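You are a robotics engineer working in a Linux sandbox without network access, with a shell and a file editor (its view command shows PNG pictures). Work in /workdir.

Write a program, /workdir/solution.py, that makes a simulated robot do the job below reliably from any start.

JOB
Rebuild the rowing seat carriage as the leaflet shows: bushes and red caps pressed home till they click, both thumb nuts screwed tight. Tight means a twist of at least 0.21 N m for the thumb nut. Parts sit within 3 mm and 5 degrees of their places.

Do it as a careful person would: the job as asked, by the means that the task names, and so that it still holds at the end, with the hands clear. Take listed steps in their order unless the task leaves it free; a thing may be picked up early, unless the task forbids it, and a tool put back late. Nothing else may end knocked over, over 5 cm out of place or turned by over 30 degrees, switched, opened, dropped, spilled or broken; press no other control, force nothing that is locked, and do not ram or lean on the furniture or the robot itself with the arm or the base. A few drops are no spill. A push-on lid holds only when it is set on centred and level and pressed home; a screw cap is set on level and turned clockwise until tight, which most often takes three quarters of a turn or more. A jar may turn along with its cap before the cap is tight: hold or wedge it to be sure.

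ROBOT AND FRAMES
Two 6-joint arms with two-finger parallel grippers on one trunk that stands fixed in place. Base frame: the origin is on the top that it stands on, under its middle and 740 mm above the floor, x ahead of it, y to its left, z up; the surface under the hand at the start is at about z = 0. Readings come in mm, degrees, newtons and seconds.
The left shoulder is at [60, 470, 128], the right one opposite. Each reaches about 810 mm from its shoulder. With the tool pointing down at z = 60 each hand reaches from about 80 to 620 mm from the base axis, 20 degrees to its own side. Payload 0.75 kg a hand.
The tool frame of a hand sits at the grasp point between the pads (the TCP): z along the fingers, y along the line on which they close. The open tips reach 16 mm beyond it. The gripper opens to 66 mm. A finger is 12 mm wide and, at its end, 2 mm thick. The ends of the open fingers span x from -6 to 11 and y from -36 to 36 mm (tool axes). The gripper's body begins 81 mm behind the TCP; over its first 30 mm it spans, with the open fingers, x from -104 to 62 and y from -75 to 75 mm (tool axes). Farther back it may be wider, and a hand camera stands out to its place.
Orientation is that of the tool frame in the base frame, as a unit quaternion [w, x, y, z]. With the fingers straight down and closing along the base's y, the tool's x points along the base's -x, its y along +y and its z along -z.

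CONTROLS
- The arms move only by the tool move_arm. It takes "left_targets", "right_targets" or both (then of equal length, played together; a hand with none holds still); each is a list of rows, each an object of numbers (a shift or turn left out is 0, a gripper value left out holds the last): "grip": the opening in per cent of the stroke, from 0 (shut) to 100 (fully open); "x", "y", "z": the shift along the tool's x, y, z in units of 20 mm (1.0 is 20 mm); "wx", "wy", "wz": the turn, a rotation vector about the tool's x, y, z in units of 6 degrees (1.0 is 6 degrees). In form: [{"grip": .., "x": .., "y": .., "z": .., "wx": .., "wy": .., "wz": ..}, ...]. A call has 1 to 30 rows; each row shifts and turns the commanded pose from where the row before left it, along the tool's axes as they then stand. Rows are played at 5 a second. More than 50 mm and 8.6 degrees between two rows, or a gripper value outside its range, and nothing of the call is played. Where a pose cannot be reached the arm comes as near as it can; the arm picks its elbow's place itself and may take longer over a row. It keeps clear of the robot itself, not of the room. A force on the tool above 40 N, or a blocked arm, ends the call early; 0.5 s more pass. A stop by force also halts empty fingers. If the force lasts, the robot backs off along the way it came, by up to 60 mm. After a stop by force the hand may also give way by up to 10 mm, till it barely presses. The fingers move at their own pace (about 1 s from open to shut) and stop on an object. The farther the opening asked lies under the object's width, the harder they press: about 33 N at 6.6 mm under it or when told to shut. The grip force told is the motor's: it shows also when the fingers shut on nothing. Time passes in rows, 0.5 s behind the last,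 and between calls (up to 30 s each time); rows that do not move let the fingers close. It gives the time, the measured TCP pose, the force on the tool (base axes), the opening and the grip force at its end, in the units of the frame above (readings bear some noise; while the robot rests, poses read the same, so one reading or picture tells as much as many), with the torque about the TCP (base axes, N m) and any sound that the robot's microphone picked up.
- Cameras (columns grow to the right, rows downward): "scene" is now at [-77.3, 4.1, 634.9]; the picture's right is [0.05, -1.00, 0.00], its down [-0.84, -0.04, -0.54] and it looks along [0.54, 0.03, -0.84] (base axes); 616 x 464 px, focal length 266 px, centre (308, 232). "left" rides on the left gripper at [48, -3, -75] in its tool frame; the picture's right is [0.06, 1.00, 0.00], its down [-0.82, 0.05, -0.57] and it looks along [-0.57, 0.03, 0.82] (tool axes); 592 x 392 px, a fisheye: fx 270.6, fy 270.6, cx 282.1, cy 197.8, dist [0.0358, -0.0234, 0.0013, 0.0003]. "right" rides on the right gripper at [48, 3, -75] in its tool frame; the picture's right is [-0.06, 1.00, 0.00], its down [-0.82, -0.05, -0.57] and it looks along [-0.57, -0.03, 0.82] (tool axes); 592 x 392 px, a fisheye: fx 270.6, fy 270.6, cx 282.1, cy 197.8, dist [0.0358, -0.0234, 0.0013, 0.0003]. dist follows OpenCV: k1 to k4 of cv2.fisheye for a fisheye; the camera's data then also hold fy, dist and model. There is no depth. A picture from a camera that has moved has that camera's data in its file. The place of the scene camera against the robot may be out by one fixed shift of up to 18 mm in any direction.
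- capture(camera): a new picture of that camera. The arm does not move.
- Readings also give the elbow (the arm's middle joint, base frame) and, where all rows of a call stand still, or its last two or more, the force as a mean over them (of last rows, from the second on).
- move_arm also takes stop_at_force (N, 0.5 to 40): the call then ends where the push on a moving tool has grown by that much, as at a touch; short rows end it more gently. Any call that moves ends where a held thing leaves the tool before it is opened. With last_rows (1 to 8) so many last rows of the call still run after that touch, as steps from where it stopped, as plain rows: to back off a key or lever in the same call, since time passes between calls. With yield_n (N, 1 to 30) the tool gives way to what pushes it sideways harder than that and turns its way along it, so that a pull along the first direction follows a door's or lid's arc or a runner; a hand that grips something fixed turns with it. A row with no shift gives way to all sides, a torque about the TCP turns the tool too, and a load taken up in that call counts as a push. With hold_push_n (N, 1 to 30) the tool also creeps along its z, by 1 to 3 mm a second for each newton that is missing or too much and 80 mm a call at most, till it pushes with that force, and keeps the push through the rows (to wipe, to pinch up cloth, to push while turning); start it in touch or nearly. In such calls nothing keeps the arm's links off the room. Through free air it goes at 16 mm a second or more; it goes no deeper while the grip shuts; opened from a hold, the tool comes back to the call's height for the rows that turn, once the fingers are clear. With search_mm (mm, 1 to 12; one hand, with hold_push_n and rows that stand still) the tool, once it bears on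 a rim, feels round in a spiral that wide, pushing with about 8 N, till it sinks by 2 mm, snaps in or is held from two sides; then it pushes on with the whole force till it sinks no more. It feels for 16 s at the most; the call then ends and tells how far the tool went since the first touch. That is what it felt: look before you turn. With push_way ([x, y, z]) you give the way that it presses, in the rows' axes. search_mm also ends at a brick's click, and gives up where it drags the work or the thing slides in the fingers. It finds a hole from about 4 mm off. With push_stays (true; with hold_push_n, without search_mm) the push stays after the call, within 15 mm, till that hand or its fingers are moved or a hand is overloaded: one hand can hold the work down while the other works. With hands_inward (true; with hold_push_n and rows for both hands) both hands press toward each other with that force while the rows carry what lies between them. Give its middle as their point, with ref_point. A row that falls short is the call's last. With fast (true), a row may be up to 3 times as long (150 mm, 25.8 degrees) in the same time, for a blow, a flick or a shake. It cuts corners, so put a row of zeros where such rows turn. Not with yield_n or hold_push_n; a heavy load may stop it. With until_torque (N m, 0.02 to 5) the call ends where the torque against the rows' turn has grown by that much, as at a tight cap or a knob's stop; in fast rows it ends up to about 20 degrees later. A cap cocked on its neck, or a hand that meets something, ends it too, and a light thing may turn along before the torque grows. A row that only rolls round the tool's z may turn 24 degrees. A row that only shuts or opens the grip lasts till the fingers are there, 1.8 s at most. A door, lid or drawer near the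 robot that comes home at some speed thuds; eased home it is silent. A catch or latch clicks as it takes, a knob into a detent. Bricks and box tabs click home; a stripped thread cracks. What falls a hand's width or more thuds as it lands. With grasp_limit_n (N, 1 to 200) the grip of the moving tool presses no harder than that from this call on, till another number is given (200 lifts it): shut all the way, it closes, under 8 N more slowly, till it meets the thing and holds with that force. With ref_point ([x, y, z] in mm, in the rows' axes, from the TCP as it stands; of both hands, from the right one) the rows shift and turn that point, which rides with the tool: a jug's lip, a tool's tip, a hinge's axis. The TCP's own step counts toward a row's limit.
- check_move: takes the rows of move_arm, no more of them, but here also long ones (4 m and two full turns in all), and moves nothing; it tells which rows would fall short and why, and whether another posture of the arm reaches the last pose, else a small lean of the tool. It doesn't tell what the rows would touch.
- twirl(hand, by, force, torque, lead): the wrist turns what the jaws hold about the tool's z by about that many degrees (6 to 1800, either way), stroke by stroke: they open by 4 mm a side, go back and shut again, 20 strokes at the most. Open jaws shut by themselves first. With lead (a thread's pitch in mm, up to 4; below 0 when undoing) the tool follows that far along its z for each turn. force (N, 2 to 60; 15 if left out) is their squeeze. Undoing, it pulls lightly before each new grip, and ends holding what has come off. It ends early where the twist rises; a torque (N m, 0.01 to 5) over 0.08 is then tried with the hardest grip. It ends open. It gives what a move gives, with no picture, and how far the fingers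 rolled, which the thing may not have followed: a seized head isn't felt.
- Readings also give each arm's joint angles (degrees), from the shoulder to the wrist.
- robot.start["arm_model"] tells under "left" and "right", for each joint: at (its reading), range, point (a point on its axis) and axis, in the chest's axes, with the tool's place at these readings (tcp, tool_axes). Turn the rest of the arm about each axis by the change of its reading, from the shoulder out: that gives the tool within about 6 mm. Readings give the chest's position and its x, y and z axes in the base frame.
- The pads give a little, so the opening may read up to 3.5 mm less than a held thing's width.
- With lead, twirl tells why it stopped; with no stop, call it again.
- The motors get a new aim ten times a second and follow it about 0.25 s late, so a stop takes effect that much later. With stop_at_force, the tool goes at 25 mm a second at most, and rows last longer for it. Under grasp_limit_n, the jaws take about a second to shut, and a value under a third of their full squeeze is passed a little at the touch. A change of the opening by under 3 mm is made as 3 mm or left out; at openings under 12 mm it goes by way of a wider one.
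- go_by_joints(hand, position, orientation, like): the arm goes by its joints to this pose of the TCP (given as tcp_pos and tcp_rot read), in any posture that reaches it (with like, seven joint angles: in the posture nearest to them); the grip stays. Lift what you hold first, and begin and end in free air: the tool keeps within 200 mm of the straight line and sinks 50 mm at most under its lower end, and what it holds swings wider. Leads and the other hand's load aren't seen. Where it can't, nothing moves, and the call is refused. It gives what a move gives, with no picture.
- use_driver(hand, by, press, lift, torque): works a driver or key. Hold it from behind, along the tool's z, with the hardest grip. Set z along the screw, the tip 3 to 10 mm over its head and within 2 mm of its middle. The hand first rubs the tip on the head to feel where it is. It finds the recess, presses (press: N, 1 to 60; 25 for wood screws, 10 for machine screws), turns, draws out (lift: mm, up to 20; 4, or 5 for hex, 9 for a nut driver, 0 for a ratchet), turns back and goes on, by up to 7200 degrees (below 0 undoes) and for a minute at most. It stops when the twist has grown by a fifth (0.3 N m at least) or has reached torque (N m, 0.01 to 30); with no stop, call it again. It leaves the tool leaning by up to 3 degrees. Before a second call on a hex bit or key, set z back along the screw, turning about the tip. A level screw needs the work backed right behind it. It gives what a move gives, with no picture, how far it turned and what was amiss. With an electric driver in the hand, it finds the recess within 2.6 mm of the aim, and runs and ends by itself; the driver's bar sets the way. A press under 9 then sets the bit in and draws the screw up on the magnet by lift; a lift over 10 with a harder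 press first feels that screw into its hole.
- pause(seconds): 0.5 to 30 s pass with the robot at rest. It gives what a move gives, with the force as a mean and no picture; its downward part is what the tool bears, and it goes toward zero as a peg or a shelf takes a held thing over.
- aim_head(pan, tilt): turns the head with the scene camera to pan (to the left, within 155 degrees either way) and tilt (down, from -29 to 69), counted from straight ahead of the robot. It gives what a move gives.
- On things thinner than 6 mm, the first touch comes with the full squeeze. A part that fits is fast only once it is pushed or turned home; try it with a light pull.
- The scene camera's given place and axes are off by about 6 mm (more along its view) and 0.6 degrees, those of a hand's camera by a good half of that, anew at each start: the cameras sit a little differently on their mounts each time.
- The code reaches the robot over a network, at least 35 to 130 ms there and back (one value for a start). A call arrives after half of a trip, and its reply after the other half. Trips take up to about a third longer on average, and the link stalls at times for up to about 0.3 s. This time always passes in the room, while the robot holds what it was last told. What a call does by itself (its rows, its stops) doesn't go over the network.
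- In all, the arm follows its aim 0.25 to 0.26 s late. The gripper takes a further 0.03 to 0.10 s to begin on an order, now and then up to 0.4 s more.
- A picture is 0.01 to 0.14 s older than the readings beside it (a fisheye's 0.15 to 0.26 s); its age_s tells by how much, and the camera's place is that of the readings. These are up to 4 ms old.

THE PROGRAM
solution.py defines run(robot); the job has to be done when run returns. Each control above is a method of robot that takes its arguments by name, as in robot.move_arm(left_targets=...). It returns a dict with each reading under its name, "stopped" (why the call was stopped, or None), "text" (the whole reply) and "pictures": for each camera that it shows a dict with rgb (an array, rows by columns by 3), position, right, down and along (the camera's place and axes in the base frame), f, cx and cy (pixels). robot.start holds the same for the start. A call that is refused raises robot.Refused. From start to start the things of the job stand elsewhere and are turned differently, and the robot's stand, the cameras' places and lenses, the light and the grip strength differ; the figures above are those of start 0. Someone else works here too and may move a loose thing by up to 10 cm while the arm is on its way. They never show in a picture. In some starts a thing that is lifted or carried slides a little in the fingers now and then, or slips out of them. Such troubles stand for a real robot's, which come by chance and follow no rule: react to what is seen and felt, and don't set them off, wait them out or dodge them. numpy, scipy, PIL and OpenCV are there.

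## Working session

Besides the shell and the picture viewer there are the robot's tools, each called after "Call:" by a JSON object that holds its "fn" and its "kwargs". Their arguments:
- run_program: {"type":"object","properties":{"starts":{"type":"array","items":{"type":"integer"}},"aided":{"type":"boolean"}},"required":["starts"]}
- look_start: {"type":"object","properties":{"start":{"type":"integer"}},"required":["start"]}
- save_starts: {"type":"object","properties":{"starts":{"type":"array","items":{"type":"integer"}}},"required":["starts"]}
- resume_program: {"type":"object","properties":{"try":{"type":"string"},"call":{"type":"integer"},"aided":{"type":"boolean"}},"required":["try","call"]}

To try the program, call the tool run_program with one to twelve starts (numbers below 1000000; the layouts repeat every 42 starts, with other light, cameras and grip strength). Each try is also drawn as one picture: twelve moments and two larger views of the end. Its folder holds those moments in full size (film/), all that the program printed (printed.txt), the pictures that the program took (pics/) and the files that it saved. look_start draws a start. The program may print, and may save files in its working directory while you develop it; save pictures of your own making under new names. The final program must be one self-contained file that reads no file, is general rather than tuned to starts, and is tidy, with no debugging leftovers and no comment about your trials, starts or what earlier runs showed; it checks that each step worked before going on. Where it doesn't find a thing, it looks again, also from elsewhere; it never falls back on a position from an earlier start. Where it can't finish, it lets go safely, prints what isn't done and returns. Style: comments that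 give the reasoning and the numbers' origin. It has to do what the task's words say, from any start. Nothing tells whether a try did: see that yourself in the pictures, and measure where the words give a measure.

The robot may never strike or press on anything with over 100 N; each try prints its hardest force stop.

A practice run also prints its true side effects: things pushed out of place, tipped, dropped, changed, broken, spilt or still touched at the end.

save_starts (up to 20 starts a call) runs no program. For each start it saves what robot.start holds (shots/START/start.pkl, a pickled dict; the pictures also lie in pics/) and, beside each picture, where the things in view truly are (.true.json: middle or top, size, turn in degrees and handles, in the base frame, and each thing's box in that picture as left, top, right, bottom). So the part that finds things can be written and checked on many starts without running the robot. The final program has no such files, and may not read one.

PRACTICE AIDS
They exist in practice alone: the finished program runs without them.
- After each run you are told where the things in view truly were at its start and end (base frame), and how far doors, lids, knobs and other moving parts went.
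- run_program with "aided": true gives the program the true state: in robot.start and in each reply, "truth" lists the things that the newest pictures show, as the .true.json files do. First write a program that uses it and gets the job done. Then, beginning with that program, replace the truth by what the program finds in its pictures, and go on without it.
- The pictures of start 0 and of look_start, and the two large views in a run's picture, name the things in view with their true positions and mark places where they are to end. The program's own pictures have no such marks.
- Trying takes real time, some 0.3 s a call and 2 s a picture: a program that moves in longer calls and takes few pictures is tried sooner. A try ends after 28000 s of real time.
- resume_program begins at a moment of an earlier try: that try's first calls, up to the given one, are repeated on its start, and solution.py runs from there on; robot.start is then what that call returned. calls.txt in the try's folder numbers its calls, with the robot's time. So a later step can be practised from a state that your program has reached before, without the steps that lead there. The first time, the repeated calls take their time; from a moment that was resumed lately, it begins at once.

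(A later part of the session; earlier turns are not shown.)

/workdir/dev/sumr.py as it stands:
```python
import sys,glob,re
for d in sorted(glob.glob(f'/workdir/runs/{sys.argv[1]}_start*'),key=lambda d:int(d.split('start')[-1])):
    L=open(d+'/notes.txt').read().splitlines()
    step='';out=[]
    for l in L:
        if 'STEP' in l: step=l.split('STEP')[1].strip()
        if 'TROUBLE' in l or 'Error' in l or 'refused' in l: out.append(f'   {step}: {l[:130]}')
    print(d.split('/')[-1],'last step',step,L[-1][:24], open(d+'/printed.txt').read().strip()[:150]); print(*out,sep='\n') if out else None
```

Call:
{"fn": "run_program", "kwargs": {"starts": [48,90,56,62,54,45,65,66,67,68,69,70], "aided": true}}

```text
start 48: the program ran to its end; ended at 1111 s after 651 calls; force stops 0; side effects: none; picture: runs/029_start48/film.png
truly, at the start (base frame, mm): side plate middle [243.0, -409.0, 11.0], turned -38.0 degrees; spacer ring middle [340.0, 131.0, 4.0], turned -140.0 degrees; seat roller middle [471.0, 89.0, 25.0], turned -143.0 degrees; guide roller middle [183.0, 69.0, 11.0], turned 130.0 degrees; spacer sleeve middle [224.0, 163.0, 20.0], turned -54.0 degrees; spacer ring middle [281.0, 259.0, 4.0], turned 120.0 degrees; seat roller middle [449.0, -33.0, 25.0], turned -159.0 degrees; guide roller middle [331.0, 316.0, 11.0], turned 77.0 degrees; spacer sleeve middle [176.0, 170.0, 20.0], turned 140.0 degrees; bronze bush middle [573.0, 252.0, 8.0], turned -6.0 degrees; thumb nut middle [313.0, 74.0, 13.0], turned 48.0 degrees; push cap middle [238.0, -222.0, 8.0], turned 76.0 degrees; bronze bush middle [480.0, 199.0, 8.0], turned -168.0 degrees; thumb nut middle [145.0, -110.0, 13.0], turned -117.0 degrees; push cap middle [428.0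, -167.0, 8.0], turned 46.0 degrees; carriage frame middle [317.0, -80.0, 55.0], turned -90.0 degrees
truly, at the end (base frame, mm): side plate middle [317.0, -79.0, 102.0], turned -90.0 degrees; seat roller middle [330.0, -150.0, 61.0], turned -144.0 degrees; guide roller middle [280.0, -43.0, 39.0], turned 56.0 degrees; spacer sleeve middle [280.0, -44.0, 70.0], turned 157.0 degrees; guide roller middle [279.0, -115.0, 39.0], turned -14.0 degrees; thumb nut middle [330.0, -150.0, 107.0], turned 150.0 degrees; push cap middle [280.0, -43.0, 103.0], turned 120.0 degrees; thumb nut middle [330.0, -10.0, 107.0], turned 90.0 degrees; push cap middle [280.0, -115.0, 103.0], turned -159.0 degrees; yellow plate middle [405.0, 472.0, 59.0], turned 93.0 degrees; green plate middle [405.0, 564.0, 65.0], turned -97.0 degrees; blue plate middle [405.0, 380.0, 53.0], turned 91.0 degrees; star nut middle [405.0, 426.0, 38.0], turned 0.0 degrees; rubber washer middle [405.0, 518.0, 36.0], turned 90.0 degrees; dumbbell bar middle [255.0, 730.0, 92.0], turned -90.0 degrees; white plate middle [405.0, 610.0, 48.0], turned -90.0 degrees

start 90: the program ran to its end; ended at 1122 s after 663 calls; force stops 0; side effects: none; picture: runs/029_start90/film.png
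truly, at the start (base frame, mm): side plate middle [243.0, -410.0, 11.0], turned -38.0 degrees; spacer ring middle [340.0, 131.0, 4.0], turned -140.0 degrees; seat roller middle [471.0, 89.0, 25.0], turned -143.0 degrees; guide roller middle [183.0, 69.0, 11.0], turned 130.0 degrees; spacer sleeve middle [224.0, 163.0, 20.0], turned -54.0 degrees; spacer ring middle [281.0, 259.0, 4.0], turned 120.0 degrees; seat roller middle [449.0, -33.0, 25.0], turned -159.0 degrees; guide roller middle [331.0, 316.0, 11.0], turned 77.0 degrees; spacer sleeve middle [176.0, 170.0, 20.0], turned 140.0 degrees; bronze bush middle [574.0, 252.0, 8.0], turned -6.0 degrees; thumb nut middle [313.0, 74.0, 13.0], turned 48.0 degrees; push cap middle [238.0, -222.0, 8.0], turned 76.0 degrees; bronze bush middle [480.0, 199.0, 8.0], turned -168.0 degrees; thumb nut middle [145.0, -110.0, 13.0], turned -117.0 degrees; push cap middle [427.0, -167.0, 8.0], turned 46.0 degrees; carriage frame middle [317.0, -80.0, 55.0], turned -90.0 degrees
truly, at the end (base frame, mm): side plate middle [317.0, -81.0, 102.0], turned -90.0 degrees; seat roller middle [330.0, -150.0, 61.0], turned -153.0 degrees; guide roller middle [280.0, -44.0, 39.0], turned 72.0 degrees; spacer sleeve middle [280.0, -116.0, 70.0], turned -114.0 degrees; seat roller middle [330.0, -10.0, 61.0], turned 150.0 degrees; guide roller middle [280.0, -116.0, 39.0], turned 89.0 degrees; thumb nut middle [330.0, -150.0, 107.0], turned -164.0 degrees; push cap middle [280.0, -44.0, 103.0], turned -64.0 degrees; thumb nut middle [330.0, -10.0, 107.0], turned -109.0 degrees; push cap middle [280.0, -116.0, 103.0], turned -175.0 degrees; yellow plate middle [405.0, 472.0, 59.0], turned 93.0 degrees; green plate middle [405.0, 564.0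, 65.0], turned -98.0 degrees; blue plate middle [405.0, 380.0, 53.0], turned 90.0 degrees; star nut middle [405.0, 426.0, 38.0], turned 0.0 degrees; rubber washer middle [405.0, 518.0, 36.0], turned 90.0 degrees; dumbbell bar middle [255.0, 730.0, 92.0], turned -90.0 degrees

start 56: the program ran to its end; ended at 1067 s after 640 calls; force stops 0; side effects: none; picture: runs/029_start56/film.png
truly, at the start (base frame, mm): side plate middle [402.0, -334.0, 25.0], turned -32.0 degrees; spacer ring middle [111.0, 299.0, 4.0], turned 148.0 degrees; seat roller middle [581.0, 254.0, 25.0], turned -127.0 degrees; guide roller middle [312.0, 176.0, 11.0], turned -45.0 degrees; spacer sleeve middle [498.0, -14.0, 20.0], turned 107.0 degrees; spacer ring middle [347.0, 253.0, 4.0], turned -148.0 degrees; seat roller middle [471.0, 104.0, 25.0], turned -63.0 degrees; guide roller middle [393.0, 175.0, 11.0], turned 44.0 degrees; spacer sleeve middle [264.0, 244.0, 20.0], turned 166.0 degrees; bronze bush middle [478.0, -142.0, 8.0], turned -8.0 degrees; thumb nut middle [145.0, -171.0, 13.0], turned -55.0 degrees; push cap middle [434.0, -205.0, 8.0], turned -59.0 degrees; bronze bush middle [427.0, 1.0, 8.0], turned -6.0 degrees; thumb nut middle [290.0, 82.0, 13.0], turned 30.0 degrees; push cap middle [108.0, -32.0, 8.0], turned -65.0 degrees; carriage frame middle [317.0, -80.0, 55.0], turned -90.0 degrees
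truly, at the end (base frame, mm): side plate middle [317.0, -80.0, 102.0], turned -90.0 degrees; guide roller middle [280.0, -116.0, 39.0], turned -145.0 degrees; seat roller middle [330.0, -150.0, 61.0], turned 8.0 degrees; guide roller middle [280.0, -45.0, 39.0], turned -34.0 degrees; thumb nut middle [330.0, -10.0, 107.0], turned 136.0 degrees; push cap middle [280.0, -116.0, 103.0], turned -32.0 degrees; thumb nut middle [330.0, -150.0, 107.0], turned 107.0 degrees; push cap middle [280.0, -44.0, 103.0], turned -81.0 degrees; yellow plate middle [405.0, 472.0, 59.0], turned 93.0 degrees; green plate middle [405.0, 564.0, 65.0], turned -97.0 degrees; blue plate middle [405.0, 380.0, 53.0], turned 91.0 degrees; star nut middle [405.0, 426.0, 38.0], turned 0.0 degrees; rubber washer middle [405.0, 518.0, 36.0], turned 90.0 degrees; dumbbell bar middle [255.0, 730.0, 92.0], turned -90.0 degrees; white plate middle [405.0, 610.0, 48.0], turned -90.0 degrees

start 62: the program ran to its end; ended at 938 s after 571 calls; force stops 0; side effects: none; picture: runs/029_start62/film.png
truly, at the start (base frame, mm): side plate middle [426.0, -370.0, 24.0], turned 4.0 degrees; spacer ring middle [187.0, 17.0, 4.0], turned -72.0 degrees; seat roller middle [91.0, 314.0, 25.0], turned 71.0 degrees; guide roller middle [135.0, 109.0, 11.0], turned -98.0 degrees; spacer sleeve middle [167.0, -44.0, 20.0], turned -153.0 degrees; spacer ring middle [250.0, 239.0, 4.0], turned -93.0 degrees; seat roller middle [511.0, 175.0, 25.0], turned -96.0 degrees; guide roller middle [424.0, 135.0, 11.0], turned 92.0 degrees; spacer sleeve middle [464.0, 87.0, 20.0], turned 120.0 degrees; bronze bush middle [434.0, -65.0, 8.0], turned -57.0 degrees; thumb nut middle [193.0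, -418.0, 13.0], turned -146.0 degrees; push cap middle [308.0, -271.0, 8.0], turned 114.0 degrees; bronze bush middle [485.0, -225.0, 8.0], turned 145.0 degrees; thumb nut middle [240.0, -248.0, 13.0], turned -6.0 degrees; push cap middle [183.0, -115.0, 8.0], turned 67.0 degrees; carriage frame middle [317.0, -80.0, 55.0], turned -90.0 degrees
truly, at the end (base frame, mm): side plate middle [317.0, -80.0, 102.0], turned -90.0 degrees; seat roller middle [330.0, -10.0, 61.0], turned -73.0 degrees; guide roller middle [280.0, -44.0, 39.0], turned -171.0 degrees; spacer sleeve middle [280.0, -44.0, 70.0], turned 102.0 degrees; spacer ring middle [330.0, -150.0, 32.0], turned -87.0 degrees; seat roller middle [330.0, -150.0, 61.0], turned -94.0 degrees; guide roller middle [280.0, -116.0, 39.0], turned -16.0 degrees; spacer sleeve middle [280.0, -116.0, 70.0], turned 74.0 degrees; thumb nut middle [330.0, -150.0, 107.0], turned -122.0 degrees; push cap middle [280.0, -44.0, 103.0], turned 53.0 degrees; bronze bush middle [330.0, -150.0, 82.0], turned -62.0 degrees; thumb nut middle [330.0, -10.0, 107.0], turned 11.0 degrees; push cap middle [280.0, -116.0, 103.0], turned -25.0 degrees; yellow plate middle [405.0, 472.0, 59.0], turned 93.0 degrees; green plate middle [405.0, 564.0, 65.0], turned -98.0 degrees; blue plate middle [405.0, 380.0, 53.0], turned 90.0 degrees

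start 54: the program ran to its end; ended at 975 s after 581 calls; force stops 0; side effects: none; picture: runs/029_start54/film.png
truly, at the start (base frame, mm): side plate middle [516.0, -388.0, 25.0], turned -173.0 degrees; spacer ring middle [314.0, 314.0, 4.0], turned 87.0 degrees; seat roller middle [539.0, 313.0, 25.0], turned -95.0 degrees; guide roller middle [184.0, -76.0, 11.0], turned -50.0 degrees; spacer sleeve middle [183.0, 277.0, 20.0], turned 85.0 degrees; spacer ring middle [455.0, 175.0, 4.0], turned 94.0 degrees; seat roller middle [453.0, 92.0, 25.0], turned 147.0 degrees; guide roller middle [223.0, 360.0, 11.0], turned 171.0 degrees; spacer sleeve middle [443.0, -155.0, 20.0], turned 178.0 degrees; bronze bush middle [314.0, 102.0, 8.0], turned -160.0 degrees; thumb nut middle [373.0, -239.0, 13.0], turned -116.0 degrees; push cap middle [83.0, -317.0, 8.0], turned -173.0 degrees; bronze bush middle [291.0, 226.0, 8.0], turned 17.0 degrees; thumb nut middle [298.0, -260.0, 13.0], turned 169.0 degrees; push cap middle [259.0, -326.0, 8.0], turned -158.0 degrees; carriage frame middle [317.0, -80.0, 55.0], turned -90.0 degrees
truly, at the end (base frame, mm): side plate middle [317.0, -80.0, 102.0], turned -90.0 degrees; spacer ring middle [330.0, -150.0, 32.0], turned 100.0 degrees; seat roller middle [330.0, -150.0, 61.0], turned -111.0 degrees; guide roller middle [279.0, -44.0, 39.0], turned -109.0 degrees; spacer sleeve middle [280.0, -116.0, 70.0], turned 46.0 degrees; guide roller middle [280.0, -116.0, 39.0], turned 57.0 degrees; spacer sleeve middle [280.0, -45.0, 70.0], turned 134.0 degrees; thumb nut middle [330.0, -150.0, 107.0], turned 107.0 degrees; push cap middle [280.0, -116.0, 103.0], turned 163.0 degrees; bronze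 bush middle [330.0, -150.0, 82.0], turned 21.0 degrees; thumb nut middle [330.0, -10.0, 107.0], turned 178.0 degrees; push cap middle [280.0, -44.0, 103.0], turned 127.0 degrees; yellow plate middle [405.0, 472.0, 59.0], turned 93.0 degrees; green plate middle [405.0, 564.0, 65.0], turned -97.0 degrees; blue plate middle [405.0, 380.0, 53.0], turned 91.0 degrees; star nut middle [405.0, 426.0, 38.0], turned 0.0 degrees

start 45: the program ran to its end; ended at 998 s after 584 calls; force stops 0; side effects: none; picture: runs/029_start45/film.png
truly, at the start (base frame, mm): side plate middle [430.0, -360.0, 25.0], turned 103.0 degrees; spacer ring middle [332.0, 90.0, 4.0], turned 57.0 degrees; seat roller middle [393.0, 114.0, 25.0], turned -64.0 degrees; guide roller middle [191.0, 200.0, 11.0], turned -174.0 degrees; spacer sleeve middle [335.0, 186.0, 20.0], turned 0.0 degrees; spacer ring middle [153.0, -43.0, 4.0], turned 11.0 degrees; seat roller middle [273.0, 318.0, 25.0], turned 44.0 degrees; guide roller middle [248.0, 249.0, 11.0], turned -97.0 degrees; spacer sleeve middle [382.0, 207.0, 20.0], turned -113.0 degrees; bronze bush middle [486.0, -87.0, 8.0], turned 4.0 degrees; thumb nut middle [221.0, -464.0, 13.0], turned 75.0 degrees; push cap middle [296.0, -442.0, 8.0], turned -35.0 degrees; bronze bush middle [442.0, -37.0, 8.0], turned 76.0 degrees; thumb nut middle [175.0, -215.0, 13.0], turned -71.0 degrees; push cap middle [428.0, -158.0, 8.0], turned -80.0 degrees; carriage frame middle [317.0, -80.0, 55.0], turned -90.0 degrees
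truly, at the end (base frame, mm): side plate middle [317.0, -81.0, 102.0], turned -90.0 degrees; seat roller middle [329.0, -10.0, 61.0], turned 61.0 degrees; guide roller middle [279.0, -45.0, 39.0], turned 99.0 degrees; spacer sleeve middle [280.0, -45.0, 70.0], turned -159.0 degrees; seat roller middle [329.0, -150.0, 61.0], turned 38.0 degrees; guide roller middle [279.0, -116.0, 39.0], turned 163.0 degrees; spacer sleeve middle [280.0, -117.0, 70.0], turned -151.0 degrees; bronze bush middle [329.0, -10.0, 82.0], turned 30.0 degrees; thumb nut middle [330.0, -10.0, 107.0], turned -170.0 degrees; push cap middle [280.0, -44.0, 103.0], turned -78.0 degrees; thumb nut middle [330.0, -150.0, 107.0], turned 15.0 degrees; push cap middle [280.0, -116.0, 103.0], turned -76.0 degrees; yellow plate middle [405.0, 472.0, 59.0], turned 93.0 degrees; green plate middle [405.0, 564.0, 65.0], turned -98.0 degrees; blue plate middle [405.0, 380.0, 53.0], turned 90.0 degrees; star nut middle [405.0, 426.0, 38.0], turned 0.0 degrees

start 65: the program ran to its end; ended at 1336 s after 818 calls; force stops 0; side effects: none; picture: runs/029_start65/film.png
truly, at the start (base frame, mm): side plate middle [332.0, -416.0, 22.0], turned -39.0 degrees; spacer ring middle [195.0, 81.0, 4.0], turned -156.0 degrees; seat roller middle [195.0, 202.0, 25.0], turned -77.0 degrees; guide roller middle [365.0, 191.0, 11.0], turned 20.0 degrees; spacer sleeve middle [133.0, -9.0, 20.0], turned -147.0 degrees; spacer ring middle [139.0, 151.0, 4.0], turned -172.0 degrees; seat roller middle [348.0, 90.0, 25.0], turned -107.0 degrees; guide roller middle [217.0, 288.0, 11.0], turned -102.0 degrees; spacer sleeve middle [332.0, 280.0, 20.0], turned 156.0 degrees; bronze bush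 middle [363.0, -77.0, 8.0], turned 106.0 degrees; thumb nut middle [82.0, -33.0, 13.0], turned -66.0 degrees; push cap middle [92.0, -307.0, 8.0], turned -169.0 degrees; bronze bush middle [252.0, 145.0, 8.0], turned -90.0 degrees; thumb nut middle [35.0, -241.0, 13.0], turned 145.0 degrees; push cap middle [102.0, -222.0, 8.0], turned 4.0 degrees; carriage frame middle [217.0, -80.0, 55.0], turned -90.0 degrees
truly, at the end (base frame, mm): side plate middle [332.0, -416.0, 22.0], turned -39.0 degrees; seat roller middle [231.0, -9.0, 62.0], turned 159.0 degrees; guide roller middle [180.0, -115.0, 42.0], turned 134.0 degrees; spacer sleeve middle [133.0, -9.0, 20.0], turned -147.0 degrees; seat roller middle [231.0, -149.0, 62.0], turned -79.0 degrees; guide roller middle [180.0, -43.0, 42.0], turned 157.0 degrees; spacer sleeve middle [332.0, 280.0, 20.0], turned 156.0 degrees; bronze bush middle [232.0, -9.0, 83.0], turned -24.0 degrees; thumb nut middle [82.0, -33.0, 13.0], turned -66.0 degrees; push cap middle [92.0, -307.0, 8.0], turned -169.0 degrees; bronze bush middle [231.0, -149.0, 83.0], turned -140.0 degrees; thumb nut middle [35.0, -241.0, 13.0], turned 145.0 degrees; push cap middle [102.0, -222.0, 8.0], turned 4.0 degrees; yellow plate middle [305.0, 472.0, 59.0], turned 93.0 degrees; green plate middle [305.0, 564.0, 65.0], turned -97.0 degrees; blue plate middle [305.0, 380.0, 53.0], turned 91.0 degrees
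Stopped: the guide roller does not go home. Not done: guide roller, spacer sleeve, spacer sleeve, side plate, thumb nut, thumb nut, push cap, push cap.

start 66: the program ran to its end; ended at 881 s after 543 calls; force stops 0; side effects: none; picture: runs/029_start66/film.png
truly, at the start (base frame, mm): side plate middle [329.0, -381.0, 19.0], turned -111.0 degrees; spacer ring middle [529.0, 263.0, 4.0], turned -128.0 degrees; seat roller middle [165.0, 60.0, 25.0], turned -36.0 degrees; guide roller middle [145.0, -43.0, 11.0], turned 165.0 degrees; spacer sleeve middle [208.0, -78.0, 20.0], turned 61.0 degrees; spacer ring middle [347.0, 244.0, 4.0], turned -7.0 degrees; seat roller middle [454.0, -180.0, 25.0], turned -4.0 degrees; guide roller middle [509.0, 195.0, 11.0], turned 132.0 degrees; spacer sleeve middle [322.0, 165.0, 20.0], turned 14.0 degrees; bronze bush middle [378.0, 190.0, 8.0], turned -147.0 degrees; thumb nut middle [105.0, -322.0, 13.0], turned -157.0 degrees; push cap middle [272.0, -302.0, 8.0], turned -36.0 degrees; bronze bush middle [163.0, 155.0, 8.0], turned -49.0 degrees; thumb nut middle [464.0, -55.0, 13.0], turned -130.0 degrees; push cap middle [224.0, -274.0, 8.0], turned -19.0 degrees; carriage frame middle [317.0, -80.0, 55.0], turned -90.0 degrees
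truly, at the end (base frame, mm): side plate middle [316.0, -80.0, 102.0], turned -90.0 degrees; spacer ring middle [330.0, -150.0, 32.0], turned 159.0 degrees; guide roller middle [280.0, -44.0, 39.0], turned 105.0 degrees; spacer sleeve middle [280.0, -44.0, 70.0], turned 30.0 degrees; seat roller middle [330.0, -150.0, 61.0], turned -48.0 degrees; guide roller middle [280.0, -116.0, 39.0], turned -16.0 degrees; spacer sleeve middle [280.0, -116.0, 70.0], turned -11.0 degrees; thumb nut middle [330.0, -10.0, 107.0], turned 46.0 degrees; push cap middle [280.0, -44.0, 103.0], turned -112.0 degrees; bronze bush middle [330.0, -150.0, 82.0], turned -20.0 degrees; thumb nut middle [330.0, -150.0, 107.0], turned -31.0 degrees; push cap middle [280.0, -116.0, 103.0], turned -18.0 degrees; yellow plate middle [405.0, 472.0, 59.0], turned 93.0 degrees; green plate middle [405.0, 564.0, 65.0], turned -97.0 degrees; blue plate middle [405.0, 380.0, 53.0], turned 91.0 degrees; star nut middle [405.0, 426.0, 38.0], turned 0.0 degrees

start 67: the program ran to its end; ended at 1588 s after 888 calls; force stops 0; side effects: none; picture: runs/029_start67/film.png
truly, at the start (base frame, mm): side plate middle [435.0, -380.0, 25.0], turned -170.0 degrees; spacer ring middle [357.0, 258.0, 4.0], turned -154.0 degrees; seat roller middle [422.0, -156.0, 25.0], turned 44.0 degrees; guide roller middle [342.0, 93.0, 11.0], turned 98.0 degrees; spacer sleeve middle [244.0, 220.0, 20.0], turned 24.0 degrees; spacer ring middle [365.0, -59.0, 4.0], turned -77.0 degrees; seat roller middle [282.0, 278.0, 25.0], turned 63.0 degrees; guide roller middle [210.0, 152.0, 11.0], turned 125.0 degrees; spacer sleeve middle [92.0, 131.0, 20.0], turned -65.0 degrees; bronze bush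 middle [406.0, 291.0, 8.0], turned 174.0 degrees; thumb nut middle [104.0, -317.0, 13.0], turned -173.0 degrees; push cap middle [140.0, -76.0, 8.0], turned -177.0 degrees; bronze bush middle [436.0, 9.0, 8.0], turned -118.0 degrees; thumb nut middle [170.0, -363.0, 13.0], turned -34.0 degrees; push cap middle [194.0, -273.0, 8.0], turned 0.0 degrees; carriage frame middle [267.0, -80.0, 55.0], turned -90.0 degrees
truly, at the end (base frame, mm): side plate middle [266.0, -81.0, 102.0], turned -90.0 degrees; seat roller middle [279.0, -150.0, 61.0], turned -61.0 degrees; guide roller middle [229.0, -44.0, 39.0], turned 1.0 degrees; spacer sleeve middle [230.0, -116.0, 70.0], turned -41.0 degrees; seat roller middle [280.0, -10.0, 61.0], turned -92.0 degrees; guide roller middle [229.0, -116.0, 39.0], turned 129.0 degrees; spacer sleeve middle [230.0, -44.0, 70.0], turned -144.0 degrees; thumb nut middle [280.0, -10.0, 107.0], turned 45.0 degrees; push cap middle [230.0, -116.0, 103.0], turned 77.0 degrees; thumb nut middle [280.0, -150.0, 107.0], turned -134.0 degrees; push cap middle [230.0, -44.0, 103.0], turned -90.0 degrees; yellow plate middle [355.0, 472.0, 59.0], turned 93.0 degrees; green plate middle [355.0, 564.0, 65.0], turned -98.0 degrees; blue plate middle [355.0, 380.0, 53.0], turned 90.0 degrees; star nut middle [355.0, 426.0, 38.0], turned 0.0 degrees; rubber washer middle [355.0, 518.0, 36.0], turned 90.0 degrees

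start 68: the program ran to its end; ended at 957 s after 586 calls; force stops 0; side effects: none; picture: runs/029_start68/film.png
truly, at the start (base frame, mm): side plate middle [468.0, -370.0, 24.0], turned 5.0 degrees; spacer ring middle [222.0, 283.0, 4.0], turned 143.0 degrees; seat roller middle [381.0, 277.0, 25.0], turned -38.0 degrees; guide roller middle [285.0, 393.0, 11.0], turned -161.0 degrees; spacer sleeve middle [144.0, -24.0, 20.0], turned 68.0 degrees; spacer ring middle [162.0, 161.0, 4.0], turned -98.0 degrees; seat roller middle [355.0, 87.0, 25.0], turned 137.0 degrees; guide roller middle [303.0, 203.0, 11.0], turned 78.0 degrees; spacer sleeve middle [237.0, 66.0, 20.0], turned 101.0 degrees; bronze bush middle [110.0, 139.0, 8.0], turned -137.0 degrees; thumb nut middle [219.0, -381.0, 13.0], turned -155.0 degrees; push cap middle [88.0, -210.0, 8.0], turned -149.0 degrees; bronze bush middle [276.0, -237.0, 8.0], turned 114.0 degrees; thumb nut middle [161.0, -188.0, 13.0], turned 40.0 degrees; push cap middle [271.0, -365.0, 8.0], turned -43.0 degrees; carriage frame middle [317.0, -80.0, 55.0], turned -90.0 degrees
truly, at the end (base frame, mm): side plate middle [316.0, -80.0, 102.0], turned -90.0 degrees; guide roller middle [280.0, -116.0, 39.0], turned -68.0 degrees; spacer sleeve middle [280.0, -116.0, 70.0], turned 37.0 degrees; spacer ring middle [329.0, -151.0, 32.0], turned -143.0 degrees; seat roller middle [329.0, -151.0, 61.0], turned -139.0 degrees; guide roller middle [279.0, -45.0, 39.0], turned -39.0 degrees; thumb nut middle [330.0, -10.0, 107.0], turned 90.0 degrees; push cap middle [280.0, -44.0, 103.0], turned 89.0 degrees; thumb nut middle [330.0, -150.0, 107.0], turned 104.0 degrees; push cap middle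 [280.0, -116.0, 103.0], turned -12.0 degrees; yellow plate middle [405.0, 472.0, 59.0], turned 93.0 degrees; green plate middle [405.0, 564.0, 65.0], turned -98.0 degrees; blue plate middle [405.0, 380.0, 53.0], turned 90.0 degrees; star nut middle [405.0, 426.0, 38.0], turned 0.0 degrees; rubber washer middle [405.0, 518.0, 36.0], turned 90.0 degrees; dumbbell bar middle [255.0, 730.0, 92.0], turned -90.0 degrees

start 69: the program ran to its end; ended at 954 s after 583 calls; force stops 0; side effects: none; picture: runs/029_start69/film.png
truly, at the start (base frame, mm): side plate middle [444.0, -386.0, 25.0], turned 97.0 degrees; spacer ring middle [485.0, 100.0, 4.0], turned -159.0 degrees; seat roller middle [107.0, 251.0, 25.0], turned -102.0 degrees; guide roller middle [232.0, 178.0, 11.0], turned -132.0 degrees; spacer sleeve middle [505.0, 247.0, 20.0], turned -129.0 degrees; spacer ring middle [429.0, 102.0, 4.0], turned -65.0 degrees; seat roller middle [334.0, 113.0, 25.0], turned 105.0 degrees; guide roller middle [275.0, 306.0, 11.0], turned 15.0 degrees; spacer sleeve middle [433.0, 37.0, 20.0], turned -19.0 degrees; bronze bush middle [487.0, -75.0, 8.0], turned -77.0 degrees; thumb nut middle [193.0, -363.0, 13.0], turned 37.0 degrees; push cap middle [284.0, -255.0, 8.0], turned -53.0 degrees; bronze bush middle [485.0, -165.0, 8.0], turned -133.0 degrees; thumb nut middle [202.0, -290.0, 13.0], turned 63.0 degrees; push cap middle [252.0, -342.0, 8.0], turned 83.0 degrees; carriage frame middle [317.0, -80.0, 55.0], turned -90.0 degrees
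truly, at the end (base frame, mm): side plate middle [316.0, -81.0, 102.0], turned -91.0 degrees; seat roller middle [330.0, -150.0, 61.0], turned -99.0 degrees; guide roller middle [279.0, -44.0, 39.0], turned 137.0 degrees; spacer sleeve middle [279.0, -44.0, 70.0], turned 47.0 degrees; seat roller middle [329.0, -10.0, 61.0], turned -20.0 degrees; guide roller middle [279.0, -116.0, 39.0], turned -112.0 degrees; spacer sleeve middle [279.0, -116.0, 70.0], turned -75.0 degrees; thumb nut middle [330.0, -150.0, 107.0], turned 152.0 degrees; push cap middle [280.0, -116.0, 103.0], turned 41.0 degrees; thumb nut middle [330.0, -10.0, 107.0], turned -89.0 degrees; push cap middle [280.0, -44.0, 103.0], turned 7.0 degrees; yellow plate middle [405.0, 472.0, 59.0], turned 93.0 degrees; green plate middle [405.0, 564.0, 65.0], turned -98.0 degrees; blue plate middle [405.0, 380.0, 53.0], turned 90.0 degrees; star nut middle [405.0, 426.0, 38.0], turned 0.0 degrees; rubber washer middle [405.0, 518.0, 36.0], turned 90.0 degrees

start 70: the program ran to its end; ended at 1107 s after 624 calls; force stops 0; side effects: none; picture: runs/029_start70/film.png
truly, at the start (base frame, mm): side plate middle [442.0, -330.0, 25.0], turned -88.0 degrees; spacer ring middle [585.0, 254.0, 4.0], turned -13.0 degrees; seat roller middle [335.0, 109.0, 25.0], turned -138.0 degrees; guide roller middle [437.0, 47.0, 11.0], turned -97.0 degrees; spacer sleeve middle [487.0, -40.0, 20.0], turned 127.0 degrees; spacer ring middle [181.0, 73.0, 4.0], turned -6.0 degrees; seat roller middle [400.0, 222.0, 25.0], turned 35.0 degrees; guide roller middle [204.0, 198.0, 11.0], turned -20.0 degrees; spacer sleeve middle [492.0, 151.0, 20.0], turned -180.0 degrees; bronze bush middle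 [473.0, -161.0, 8.0], turned 101.0 degrees; thumb nut middle [431.0, -109.0, 13.0], turned -129.0 degrees; push cap middle [272.0, -370.0, 8.0], turned 84.0 degrees; bronze bush middle [537.0, -326.0, 8.0], turned -172.0 degrees; thumb nut middle [174.0, -294.0, 13.0], turned 8.0 degrees; push cap middle [152.0, -149.0, 8.0], turned -94.0 degrees; carriage frame middle [317.0, -80.0, 55.0], turned -90.0 degrees
truly, at the end (base frame, mm): side plate middle [317.0, -80.0, 102.0], turned -90.0 degrees; seat roller middle [330.0, -150.0, 61.0], turned -137.0 degrees; guide roller middle [280.0, -116.0, 39.0], turned 134.0 degrees; seat roller middle [329.0, -11.0, 61.0], turned -81.0 degrees; guide roller middle [279.0, -44.0, 39.0], turned -75.0 degrees; spacer sleeve middle [279.0, -45.0, 70.0], turned 36.0 degrees; bronze bush middle [329.0, -11.0, 82.0], turned -53.0 degrees; thumb nut middle [330.0, -150.0, 107.0], turned -150.0 degrees; push cap middle [280.0, -44.0, 103.0], turned 24.0 degrees; thumb nut middle [330.0, -10.0, 107.0], turned -136.0 degrees; push cap middle [280.0, -116.0, 103.0], turned -39.0 degrees; yellow plate middle [405.0, 472.0, 59.0], turned 93.0 degrees; green plate middle [405.0, 564.0, 65.0], turned -97.0 degrees; blue plate middle [405.0, 380.0, 53.0], turned 91.0 degrees; star nut middle [405.0, 426.0, 38.0], turned 0.0 degrees; rubber washer middle [405.0, 518.0, 36.0], turned 90.0 degrees
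```

```bash
cd /workdir; python3 dev/sumr.py 029; for d in runs/029_*; do echo "$d $(grep -E ' bear ' $d/notes.txt | sed -E 's/^\[[^]]*\] +bear//; s/\[[^]]*\]//g; s/ +/ /g' | tr '\n' '|') $(grep lifted $d/notes.txt | sed -E 's/^\[[^]]*\]//')"; done | cut -c1-250
```

```text
029_start45 last step 14 push cap [583 p126 t994]    check 
   11 thumb nut: [408 p96 t691] TROUBLE the thumb nut has not taken its thread 
029_start48 last step 14 push cap [650 p143 t1107]    chec 
   10 side plate: [396 p98 t686] TROUBLE the side plate is no longer where it was 
029_start54 last step 14 push cap [580 p123 t971]    check 
029_start56 last step 14 push cap [639 p139 t1063]    chec 
   13 push cap: [594 p126 t991] TROUBLE the push cap does not go over its pin 
029_start62 last step 14 push cap [570 p117 t934]    check 
029_start65 last step 7 guide roller [816 p124 t1332] TROUBLE Stopped: the guide roller does not go home. Not done: guide roller, spacer sleeve, spacer sleeve, side plate, thumb nut, thumb nut, push cap, push cap
   7 guide roller: [366 p79 t633] TROUBLE the guide roller does not go home 
   7 guide roller: [416 p84 t710] TROUBLE the guide roller does not go home 
   7 guide roller: [466 p89 t788] TROUBLE the guide roller does not go home 
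   7 guide roller: [516 p94 t865] TROUBLE the guide roller does not go home 
   7 guide roller: [566 p99 t942] TROUBLE the guide roller does not go home 
   7 guide roller: [615 p104 t1019] TROUBLE the guide roller does not go home 
   7 guide roller: [666 p109 t1098] TROUBLE the guide roller does not go home 
   7 guide roller: [716 p114 t1176] TROUBLE the guide roller does not go home 
   7 guide roller: [767 p119 t1255] TROUBLE the guide roller does not go home 
   7 guide roller: [816 p124 t1332] TROUBLE the guide roller does not go home 
029_start66 last step 14 push cap [541 p114 t877]    check 
029_start67 last step 14 push cap [887 p215 t1585]    chec 
   3 seat roller: [129 p36 t247] TROUBLE the fingers missed the seat roller 
   3 seat roller: [175 p58 t361] TROUBLE the arm is in its own way 
   11 thumb nut: [494 p136 t890] TROUBLE stopped in row 10 (right hand): the held thing left the tool; the commanded pose is now the measured one 
   11 thumb nut: [630 p172 t1131] TROUBLE could not get a good hold of a thumb nut 
   12 thumb nut: [792 p199 t1420] TROUBLE the thumb nut has not taken its thread 
029_start68 last step 14 push cap [585 p113 t953]    check 
029_start69 last step 14 push cap [582 p117 t950]    check 
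   0 spacer ring: [44 p14 t79] TROUBLE something is in the way of the spacer ring 
029_start70 last step 14 push cap [623 p146 t1103]    chec 
   2 seat roller: [102 p27 t189] TROUBLE stopped in row 7 (left hand): the held thing left the tool; the commanded pose is now the measured one 
   5 bronze bush: [259 p68 t494] TROUBLE stopped in row 22 (right hand): the held thing left the tool; the commanded pose is now the measured one 
029_start90 last step 14 push cap [662 p133 t1118]    chec 
   3 seat roller: [152 p39 t268] TROUBLE something is in the way of the seat roller 
runs/029_start45  29.00 True | 29.00 True | 10 False | 10 True |     lifted [0. 0. 0.] 3.70 [-0.4, -0.4, -4.5]
runs/029_start48  29.00 True | 29.00 True | 10 True | 10 False | 26 True |     lifted [182.3  58.3   0. ] 3.60 [-0.4, -0.2, -4.8]
runs/029_start54  29.00 True | 29.00 True | 10 False | 26 True | 10 False | 26 False | 29 False | 29.00 True |     lifted [0. 0. 0.] 3.60 [1.4, -0.6, -4.7]
runs/029_start56  29.00 True | 29.00 True | 10 False | 26 False | 29 False | 10 True | 10 False | 26 False | 29 False | 29.00 True |     lifted [0. 0. 0.] 3.60 [0.4, -0.3, -5.0]
runs/029_start62  29.00 True | 29.00 True | 10 False | 26 False | 29 False | 29.00 True | 10 False | 26 True |     lifted [0. 0. 0.] 3.50 [-0.4, 0.2, -5.6]
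runs/029_start65  29.00 True | 29.00 True | 
runs/029_start66  29.00 True | 29.00 True | 10 False | 26 True | 10 True |     lifted [0. 0. 0.] 3.60 [-0.6, 0.8, -5.1]
runs/029_start67  29.00 True | 29.00 True | 10 False | 26 True | 10 True |     lifted [0. 0. 0.] 3.60 [-0.1, 0.1, -5.0]
runs/029_start68  29.00 True | 29.00 True | 10 True | 10 False | 26 True |     lifted [0. 0. 0.] 3.60 [-0.2, 0.5, -5.0]
runs/029_start69  29.00 True | 29.00 True | 10 False | 26 True | 10 False | 26 True |     lifted [0. 0. 0.] 3.60 [0.4, 0.1, -3.9]
runs/029_start70  29.00 True | 29.00 True | 10 False | 26 True | 10 False | 26 True |     lifted [0. 0. 0.] 3.70 [0.1, -0.4, -4.2]
runs/029_start90  29.00 True | 29.00 True | 10 True | 10 True |     lifted [182.3  59.1   0. ] 3.50 [-0.4, 0.9, -5.0]
```

View /workdir/runs/029_start65/film.png

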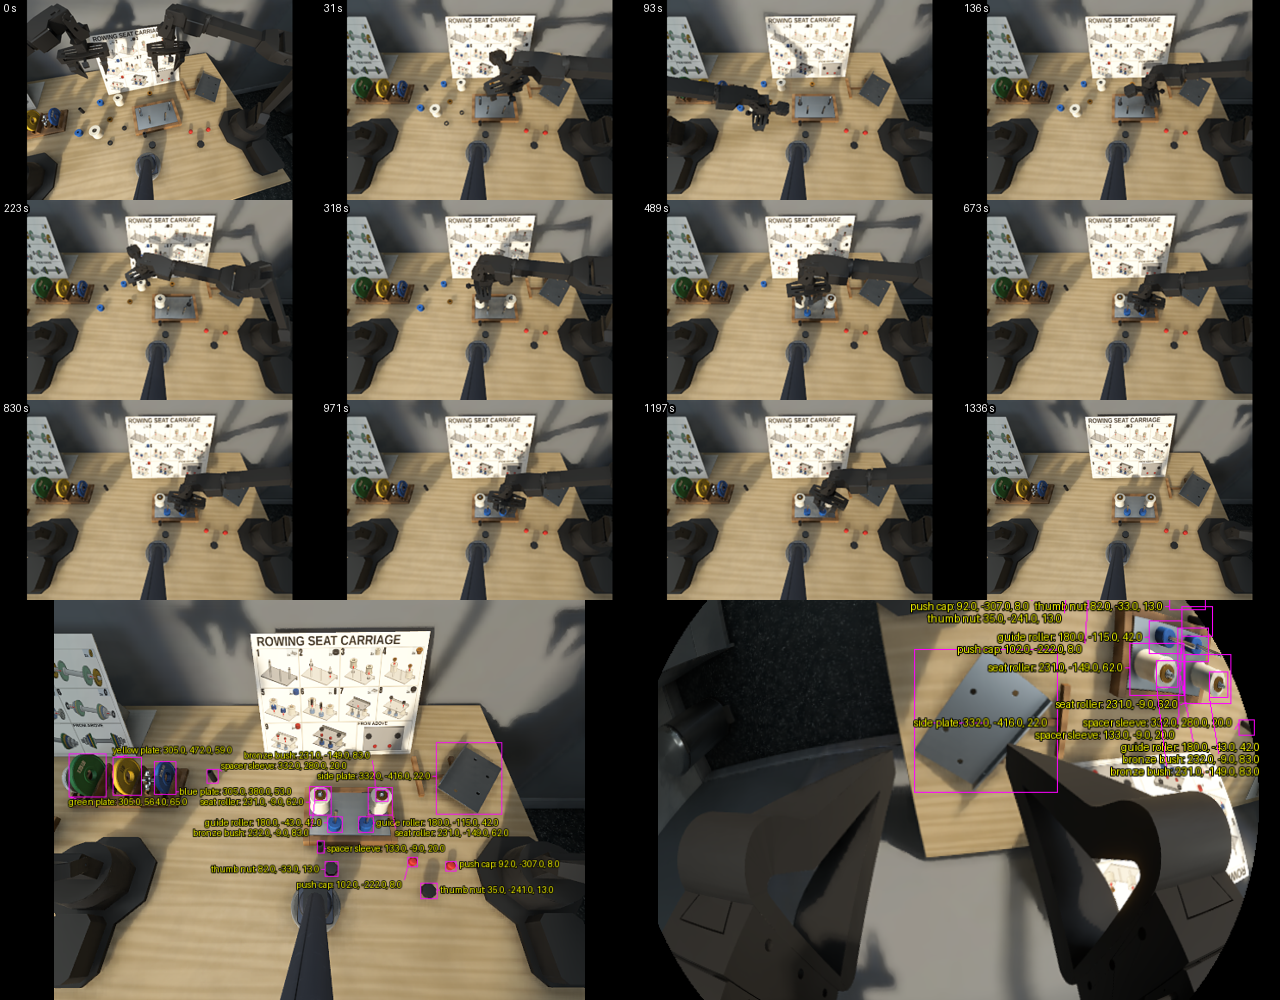

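```bash
cd /workdir; sed -n '/STEP 6/,/TROUBLE/p' runs/029_start65/notes.txt | cut -c1-210
```

```text
[245 p55 t424] STEP 6 guide roller
[245 p55 t424] candidate guide roller 3.09 left [229.5 288.8  11. ] [0. 0. 1.] 0.77 -61.92 0
[248 p56 t433]    sees guide roller [228.  289.5  11. ] 0 0.94;
[248 p56 t433] candidate guide roller -4.94 left [228.  289.5  11. ] [0. 0. 1.] 0.94 -62.06 0
[250 p57 t435]    near 0.94 [-0.7 -0.6 -0.9  0.1 -0.  -0. ]
[251 p57 t437]    settle [ 0.7 -1.   0.8] [-0.1 -0.4  0.4]
[252 p57 t439]    reach [1.1 0.2 0.6] [-0.8 -1.2  0.4] [0.3, 1.2, 0.9] 
[253 p57 t440]    grip 31.40 33.30 [0.0, 2.2, 2.6]
[255 p58 t442]    load guide roller 0.80 [ 2.8  0.1 22.1] [  0.9  -0.2 -57.3] 31.40
[255 p58 t442] hand over 0.07 (array([120.,  80.,   0.]), 270)
[257 p59 t444]    load guide roller 0.89 [ 2.8 -0.  22.3] [  0.3  -0.4 -57.3] 31.40
[258 p59 t447]    reach [ 1.7 -2.3 -7.6] [-1.9  0.3  0.3] [-0.6, -0.1, -0.1] stopp
[260 p59 t450] candidate guide roller 0.02 right [118.2  81.9  11. ] [0. 0. 1.] 1.00 83.99 0
[264 p60 t460]    sees guide roller [120.8  85.5  11. ] 0 0.75;
[264 p60 t460] candidate guide roller -7.99 right [120.8  85.5  11. ] [0. 0. 1.] 0.75 83.77 0
[266 p61 t462]    near 0.71 [ 0.2 -1.5  1.2 -0.   0.   0. ]
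[267 p61 t464]    settle [2.  0.9 4.2] [ 0.3  0.8 -0.5]
[268 p61 t465]    settle [0.8 0.5 0.6] [-0.2  0.9 -0. ]
[269 p61 t468]    reach [-0.6  1.5  1. ] [1.1 1.2 0.1] [-1.6, -5.7, 0.0] 
[270 p61 t469]    grip 30.70 32.80 [-1.0, -4.2, -0.2]
[272 p62 t470]    load guide roller 0.71 [ 1.4  0.  22.7] [  0.    0.3 -57.3] 30.70
[274 p63 t475]    load guide roller 0.86 [ 1.6 -0.  22.3] [  0.6  -0.1 -57.3] 30.70
[274 p63 t475]    frame right 1.00 73 [ 0.5  0.7 -1.2  0.2 -0.1 -0.4]
[275 p63 t476]    settle [ 1.2 -0.   2.1] [ 0.2  0.5 -0.4]
[276 p63 t478]    settle [-0.1 -0.   2.2] [0.1 1.  0.2]
[277 p63 t482]    reach [ 1.9  0.4 -5.5] [ 1.8  0.1 -0.2] [-0.4, -1.0, -1.3] stopp
[278 p63 t484]    reach [ 1.4 -0.  -5.6] [ 1.7  0.2 -0.1] [-0.5, -4.1, 8.4] 
[281 p64 t487]    check 0.63 [-1.5  0.7  4.9  0.   0.   0. ]
[281 p64 t487]    check 0.46 [ 0.5 -0.4  5.3  0.  -0.1 -0. ]
[281 p64 t487] STEP 7 guide roller
[281 p64 t487] candidate guide roller 3.23 left [376.  191.2  11. ] [0. 0. 1.] 0.84 3.59 0
[285 p65 t497]    sees guide roller [376.  193.5  11. ] 0 0.95; spacer sleeve [343.2 283.2  20. ] 0 0.90;
[285 p65 t497] candidate guide roller -4.86 left [376.  193.5  11. ] [0. 0. 1.] 0.95 3.82 0
[287 p66 t499]    near 0.92 [-0.4  1.5 -0.3  0.  -0.  -0. ]
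[288 p66 t500]    settle [ 0.4 -0.2  2. ] [-0.3  0.1  0.2]
[289 p66 t502]    reach [-0.5 -0.9  1. ] [-1.3 -0.5  0. ] [0.9, -0.7, 0.7] 
[290 p66 t504]    grip 31.40 32.90 [0.9, 1.1, 6.1]
[292 p67 t505]    load guide roller 0.76 [ 3.6  0.2 22.2] [ -0.2   0.4 -57.3] 31.40
[292 p67 t505] hand over 0.77 (array([360., -20.,   0.]), 60)
[294 p68 t511]    load guide roller 0.80 [ 3.4  0.3 22.9] [ -1.    0.  -57.3] 31.40
[295 p68 t513]    reach [ 3.  -3.6 -8.6] [-1.3 -1.2  0.1] [0.7, 0.7, -1.8] stopp
[297 p68 t516] candidate guide roller 0.02 right [357.3 -16.6  11. ] [0. 0. 1.] 1.00 56.76 0
[301 p69 t527]    sees guide roller [360.  -17.5  11. ] 0 0.89;
[301 p69 t527] candidate guide roller -7.95 right [360.  -17.5  11. ] [0. 0. 1.] 0.89 56.47 0
[303 p70 t529]    near 0.83 [-0.8 -1.3  0.6 -0.   0.  -0. ]
[304 p70 t531]    settle [ 0.4 -0.3 -0. ] [-0.6 -0.6 -0.1]
[305 p70 t533]    reach [0.  1.1 0.3] [ 0.3 -0.9 -0.4] [0.4, 1.0, 1.6] 
[306 p70 t534]    grip 31.40 32.90 [0.0, -0.3, 3.6]
[308 p71 t536]    load guide roller 0.93 [ 1.7  0.1 23.2] [ -0.2   0.1 -57.3] 31.40
[310 p72 t539]    load guide roller 0.93 [ 1.5 -0.1 23.4] [ -0.4   0.5 -57.3] 31.40
[310 p72 t539]    frame right 0.88 67 [ 0.3 -0.4 -0.  -0.2 -0.  -0.1]
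[311 p72 t541]    settle [ 2.1 -0.4  0.7] [ 0.1 -0.4 -0.2]
[312 p72 t542]    settle [0.5 0.7 0.8] [ 0.3  0.1 -0.4]
[313 p72 t543]    settle [-0.1  0.2  0.6] [-0.2  0.4  0.2]
[314 p72 t548]    reach [ 3.1  0.4 -3.1] [ 1.2 -0.4 -0.5] [1.0, -0.4, 10.7] 
[317 p73 t552]    check 0.74 [ 0.4 -0.6  7.   0.   0.1 -0. ]
[317 p73 t552]    check 0.78 [ 0.5 -0.9  8.5 -0.   0.1  0. ]
[319 p73 t557]    settle [0.1 0.2 0.6] [0.2 0.  0.1]
[320 p73 t559]    reach [0.3 1.4 0.1] [ 1.2 -0.2  0.1] [0.3, 0.4, 1.7] 
[321 p73 t560]    grip 31.40 32.90 [0.2, -1.0, 4.9]
[322 p73 t561]    reach [  0.8   1.5 -10.5] [ 0.5 -0.9 -0.3] [-0.2, 0.8, 2.0] stopp
[323 p73 t563]    reach [  0.7   1.9 -10.4] [ 1. -1. -0.] [0.0, -1.2, -0.5] stopp
[326 p74 t566]    check 0.76 [ 0.6  0.5  5.2  0.1  0.1 -0. ]
[326 p74 t566]    check 0.76 [ 0.7  0.2  6.6  0.1  0.1 -0. ]
[328 p74 t570]    settle [-1.2 -0.3  0.5] [0.1 0.  0.2]
[329 p74 t573]    reach [ 0.7  0.4 -0.3] [ 1.  -0.7  0.1] [0.1, 0.2, 0.6] 
[330 p74 t574]    grip 31.40 33.20 [-0.7, -1.4, 2.7]
[331 p74 t575]    reach [ 0.3  0.4 -7.2] [ 0.6 -1.1  0. ] [0.1, -0.3, -0.4] stopp
[332 p74 t577]    reach [ 0.2  0.3 -7.1] [ 0.7 -1.   0. ] [-2.2, -4.6, 12.6] 
[335 p75 t580]    check 0.54 [ 1.7  1.7  5.8 -0.1 -0.1 -0. ]
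[335 p75 t580]    check 0.38 [ 0.6 -0.2 10.5 -0.   0.1 -0. ]
[338 p75 t586]    settle [-0.1  0.4  0.3] [0.2 0.  0. ]
[339 p75 t588]    reach [ 0.6 -0.4 -0.1] [ 1.2 -0.5 -0.2] [0.4, 0.0, 0.2] 
[340 p75 t589]    grip 31.40 32.90 [-0.1, 0.1, 4.5]
[341 p75 t590]    reach [-0.1 -0.4 -7.8] [ 0.6 -0.9 -0.4] [-1.6, -2.5, 17.1] 
[342 p75 t592]    reach [-0.1 -0.5 -7.7] [ 0.4 -0.8 -0.1] [-2.8, -6.3, 22.1] 
[345 p76 t596]    check 0.59 [ 2.2  1.9  5.2 -0.  -0.1  0. ]
[345 p76 t596]    check 0.41 [ 1.3  0.2  9.7 -0.   0.  -0. ]
[347 p76 t601]    settle [-0.8 -0.7  1.3] [-0.  -0.4 -0.1]
[348 p76 t603]    reach [-0.1  0.8 -0.2] [ 1.1 -1.  -0.1] [-0.3, 0.1, 1.8] 
[349 p76 t604]    grip 31.40 32.70 [-0.7, -1.1, 4.2]
[350 p76 t606]    reach [-1.1 -1.3 -7.2] [ 0.5 -1.1  0.1] [-1.7, -4.2, 16.8] 
[351 p76 t607]    reach [-1.2 -1.4 -7.2] [ 0.3 -1.2  0.1] [-2.1, -4.0, 20.4] 
[354 p77 t611]    check 0.14 [ 0.9 -0.4  0.5 -0.  -0.   0. ]
[354 p77 t611]    check 0.39 [ 3.4  2.7 19.3 -0.1  0.   0. ]
[356 p78 t614]    check 0.22 [ 0.1  0.3  0.7  0.   0.  -0. ]
[356 p78 t614]    check 0.32 [ 1.5  0.5  8.1  0.1  0.  -0. ]
[358 p79 t618]    check 0.75 [ 1.7  0.8  6.5  0.1 -0.  -0. ]
[358 p79 t618]    check 0.79 [1.3 0.7 8.3 0.1 0.  0. ]
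[360 p79 t623]    settle [-1.   0.2 -0.8] [-0.  -0.1  0.6]
[361 p79 t625]    reach [-0.1 -0.   0.8] [ 0.9 -0.9  0.2] [0.0, 0.9, 0.7] 
[362 p79 t626]    grip 30.70 33.30 [0.0, -0.7, 5.9]
[363 p79 t628]    reach [ -1.2  -0.7 -10.5] [ 0.7 -0.5  0.2] [0.1, -1.4, -0.2] stopp
[364 p79 t630]    reach [ -0.8  -0.9 -10.5] [ 0.6 -0.6  0.3] [-0.1, -0.8, 0.7] stopp
[366 p79 t633] TROUBLE the guide roller does not go home 
```

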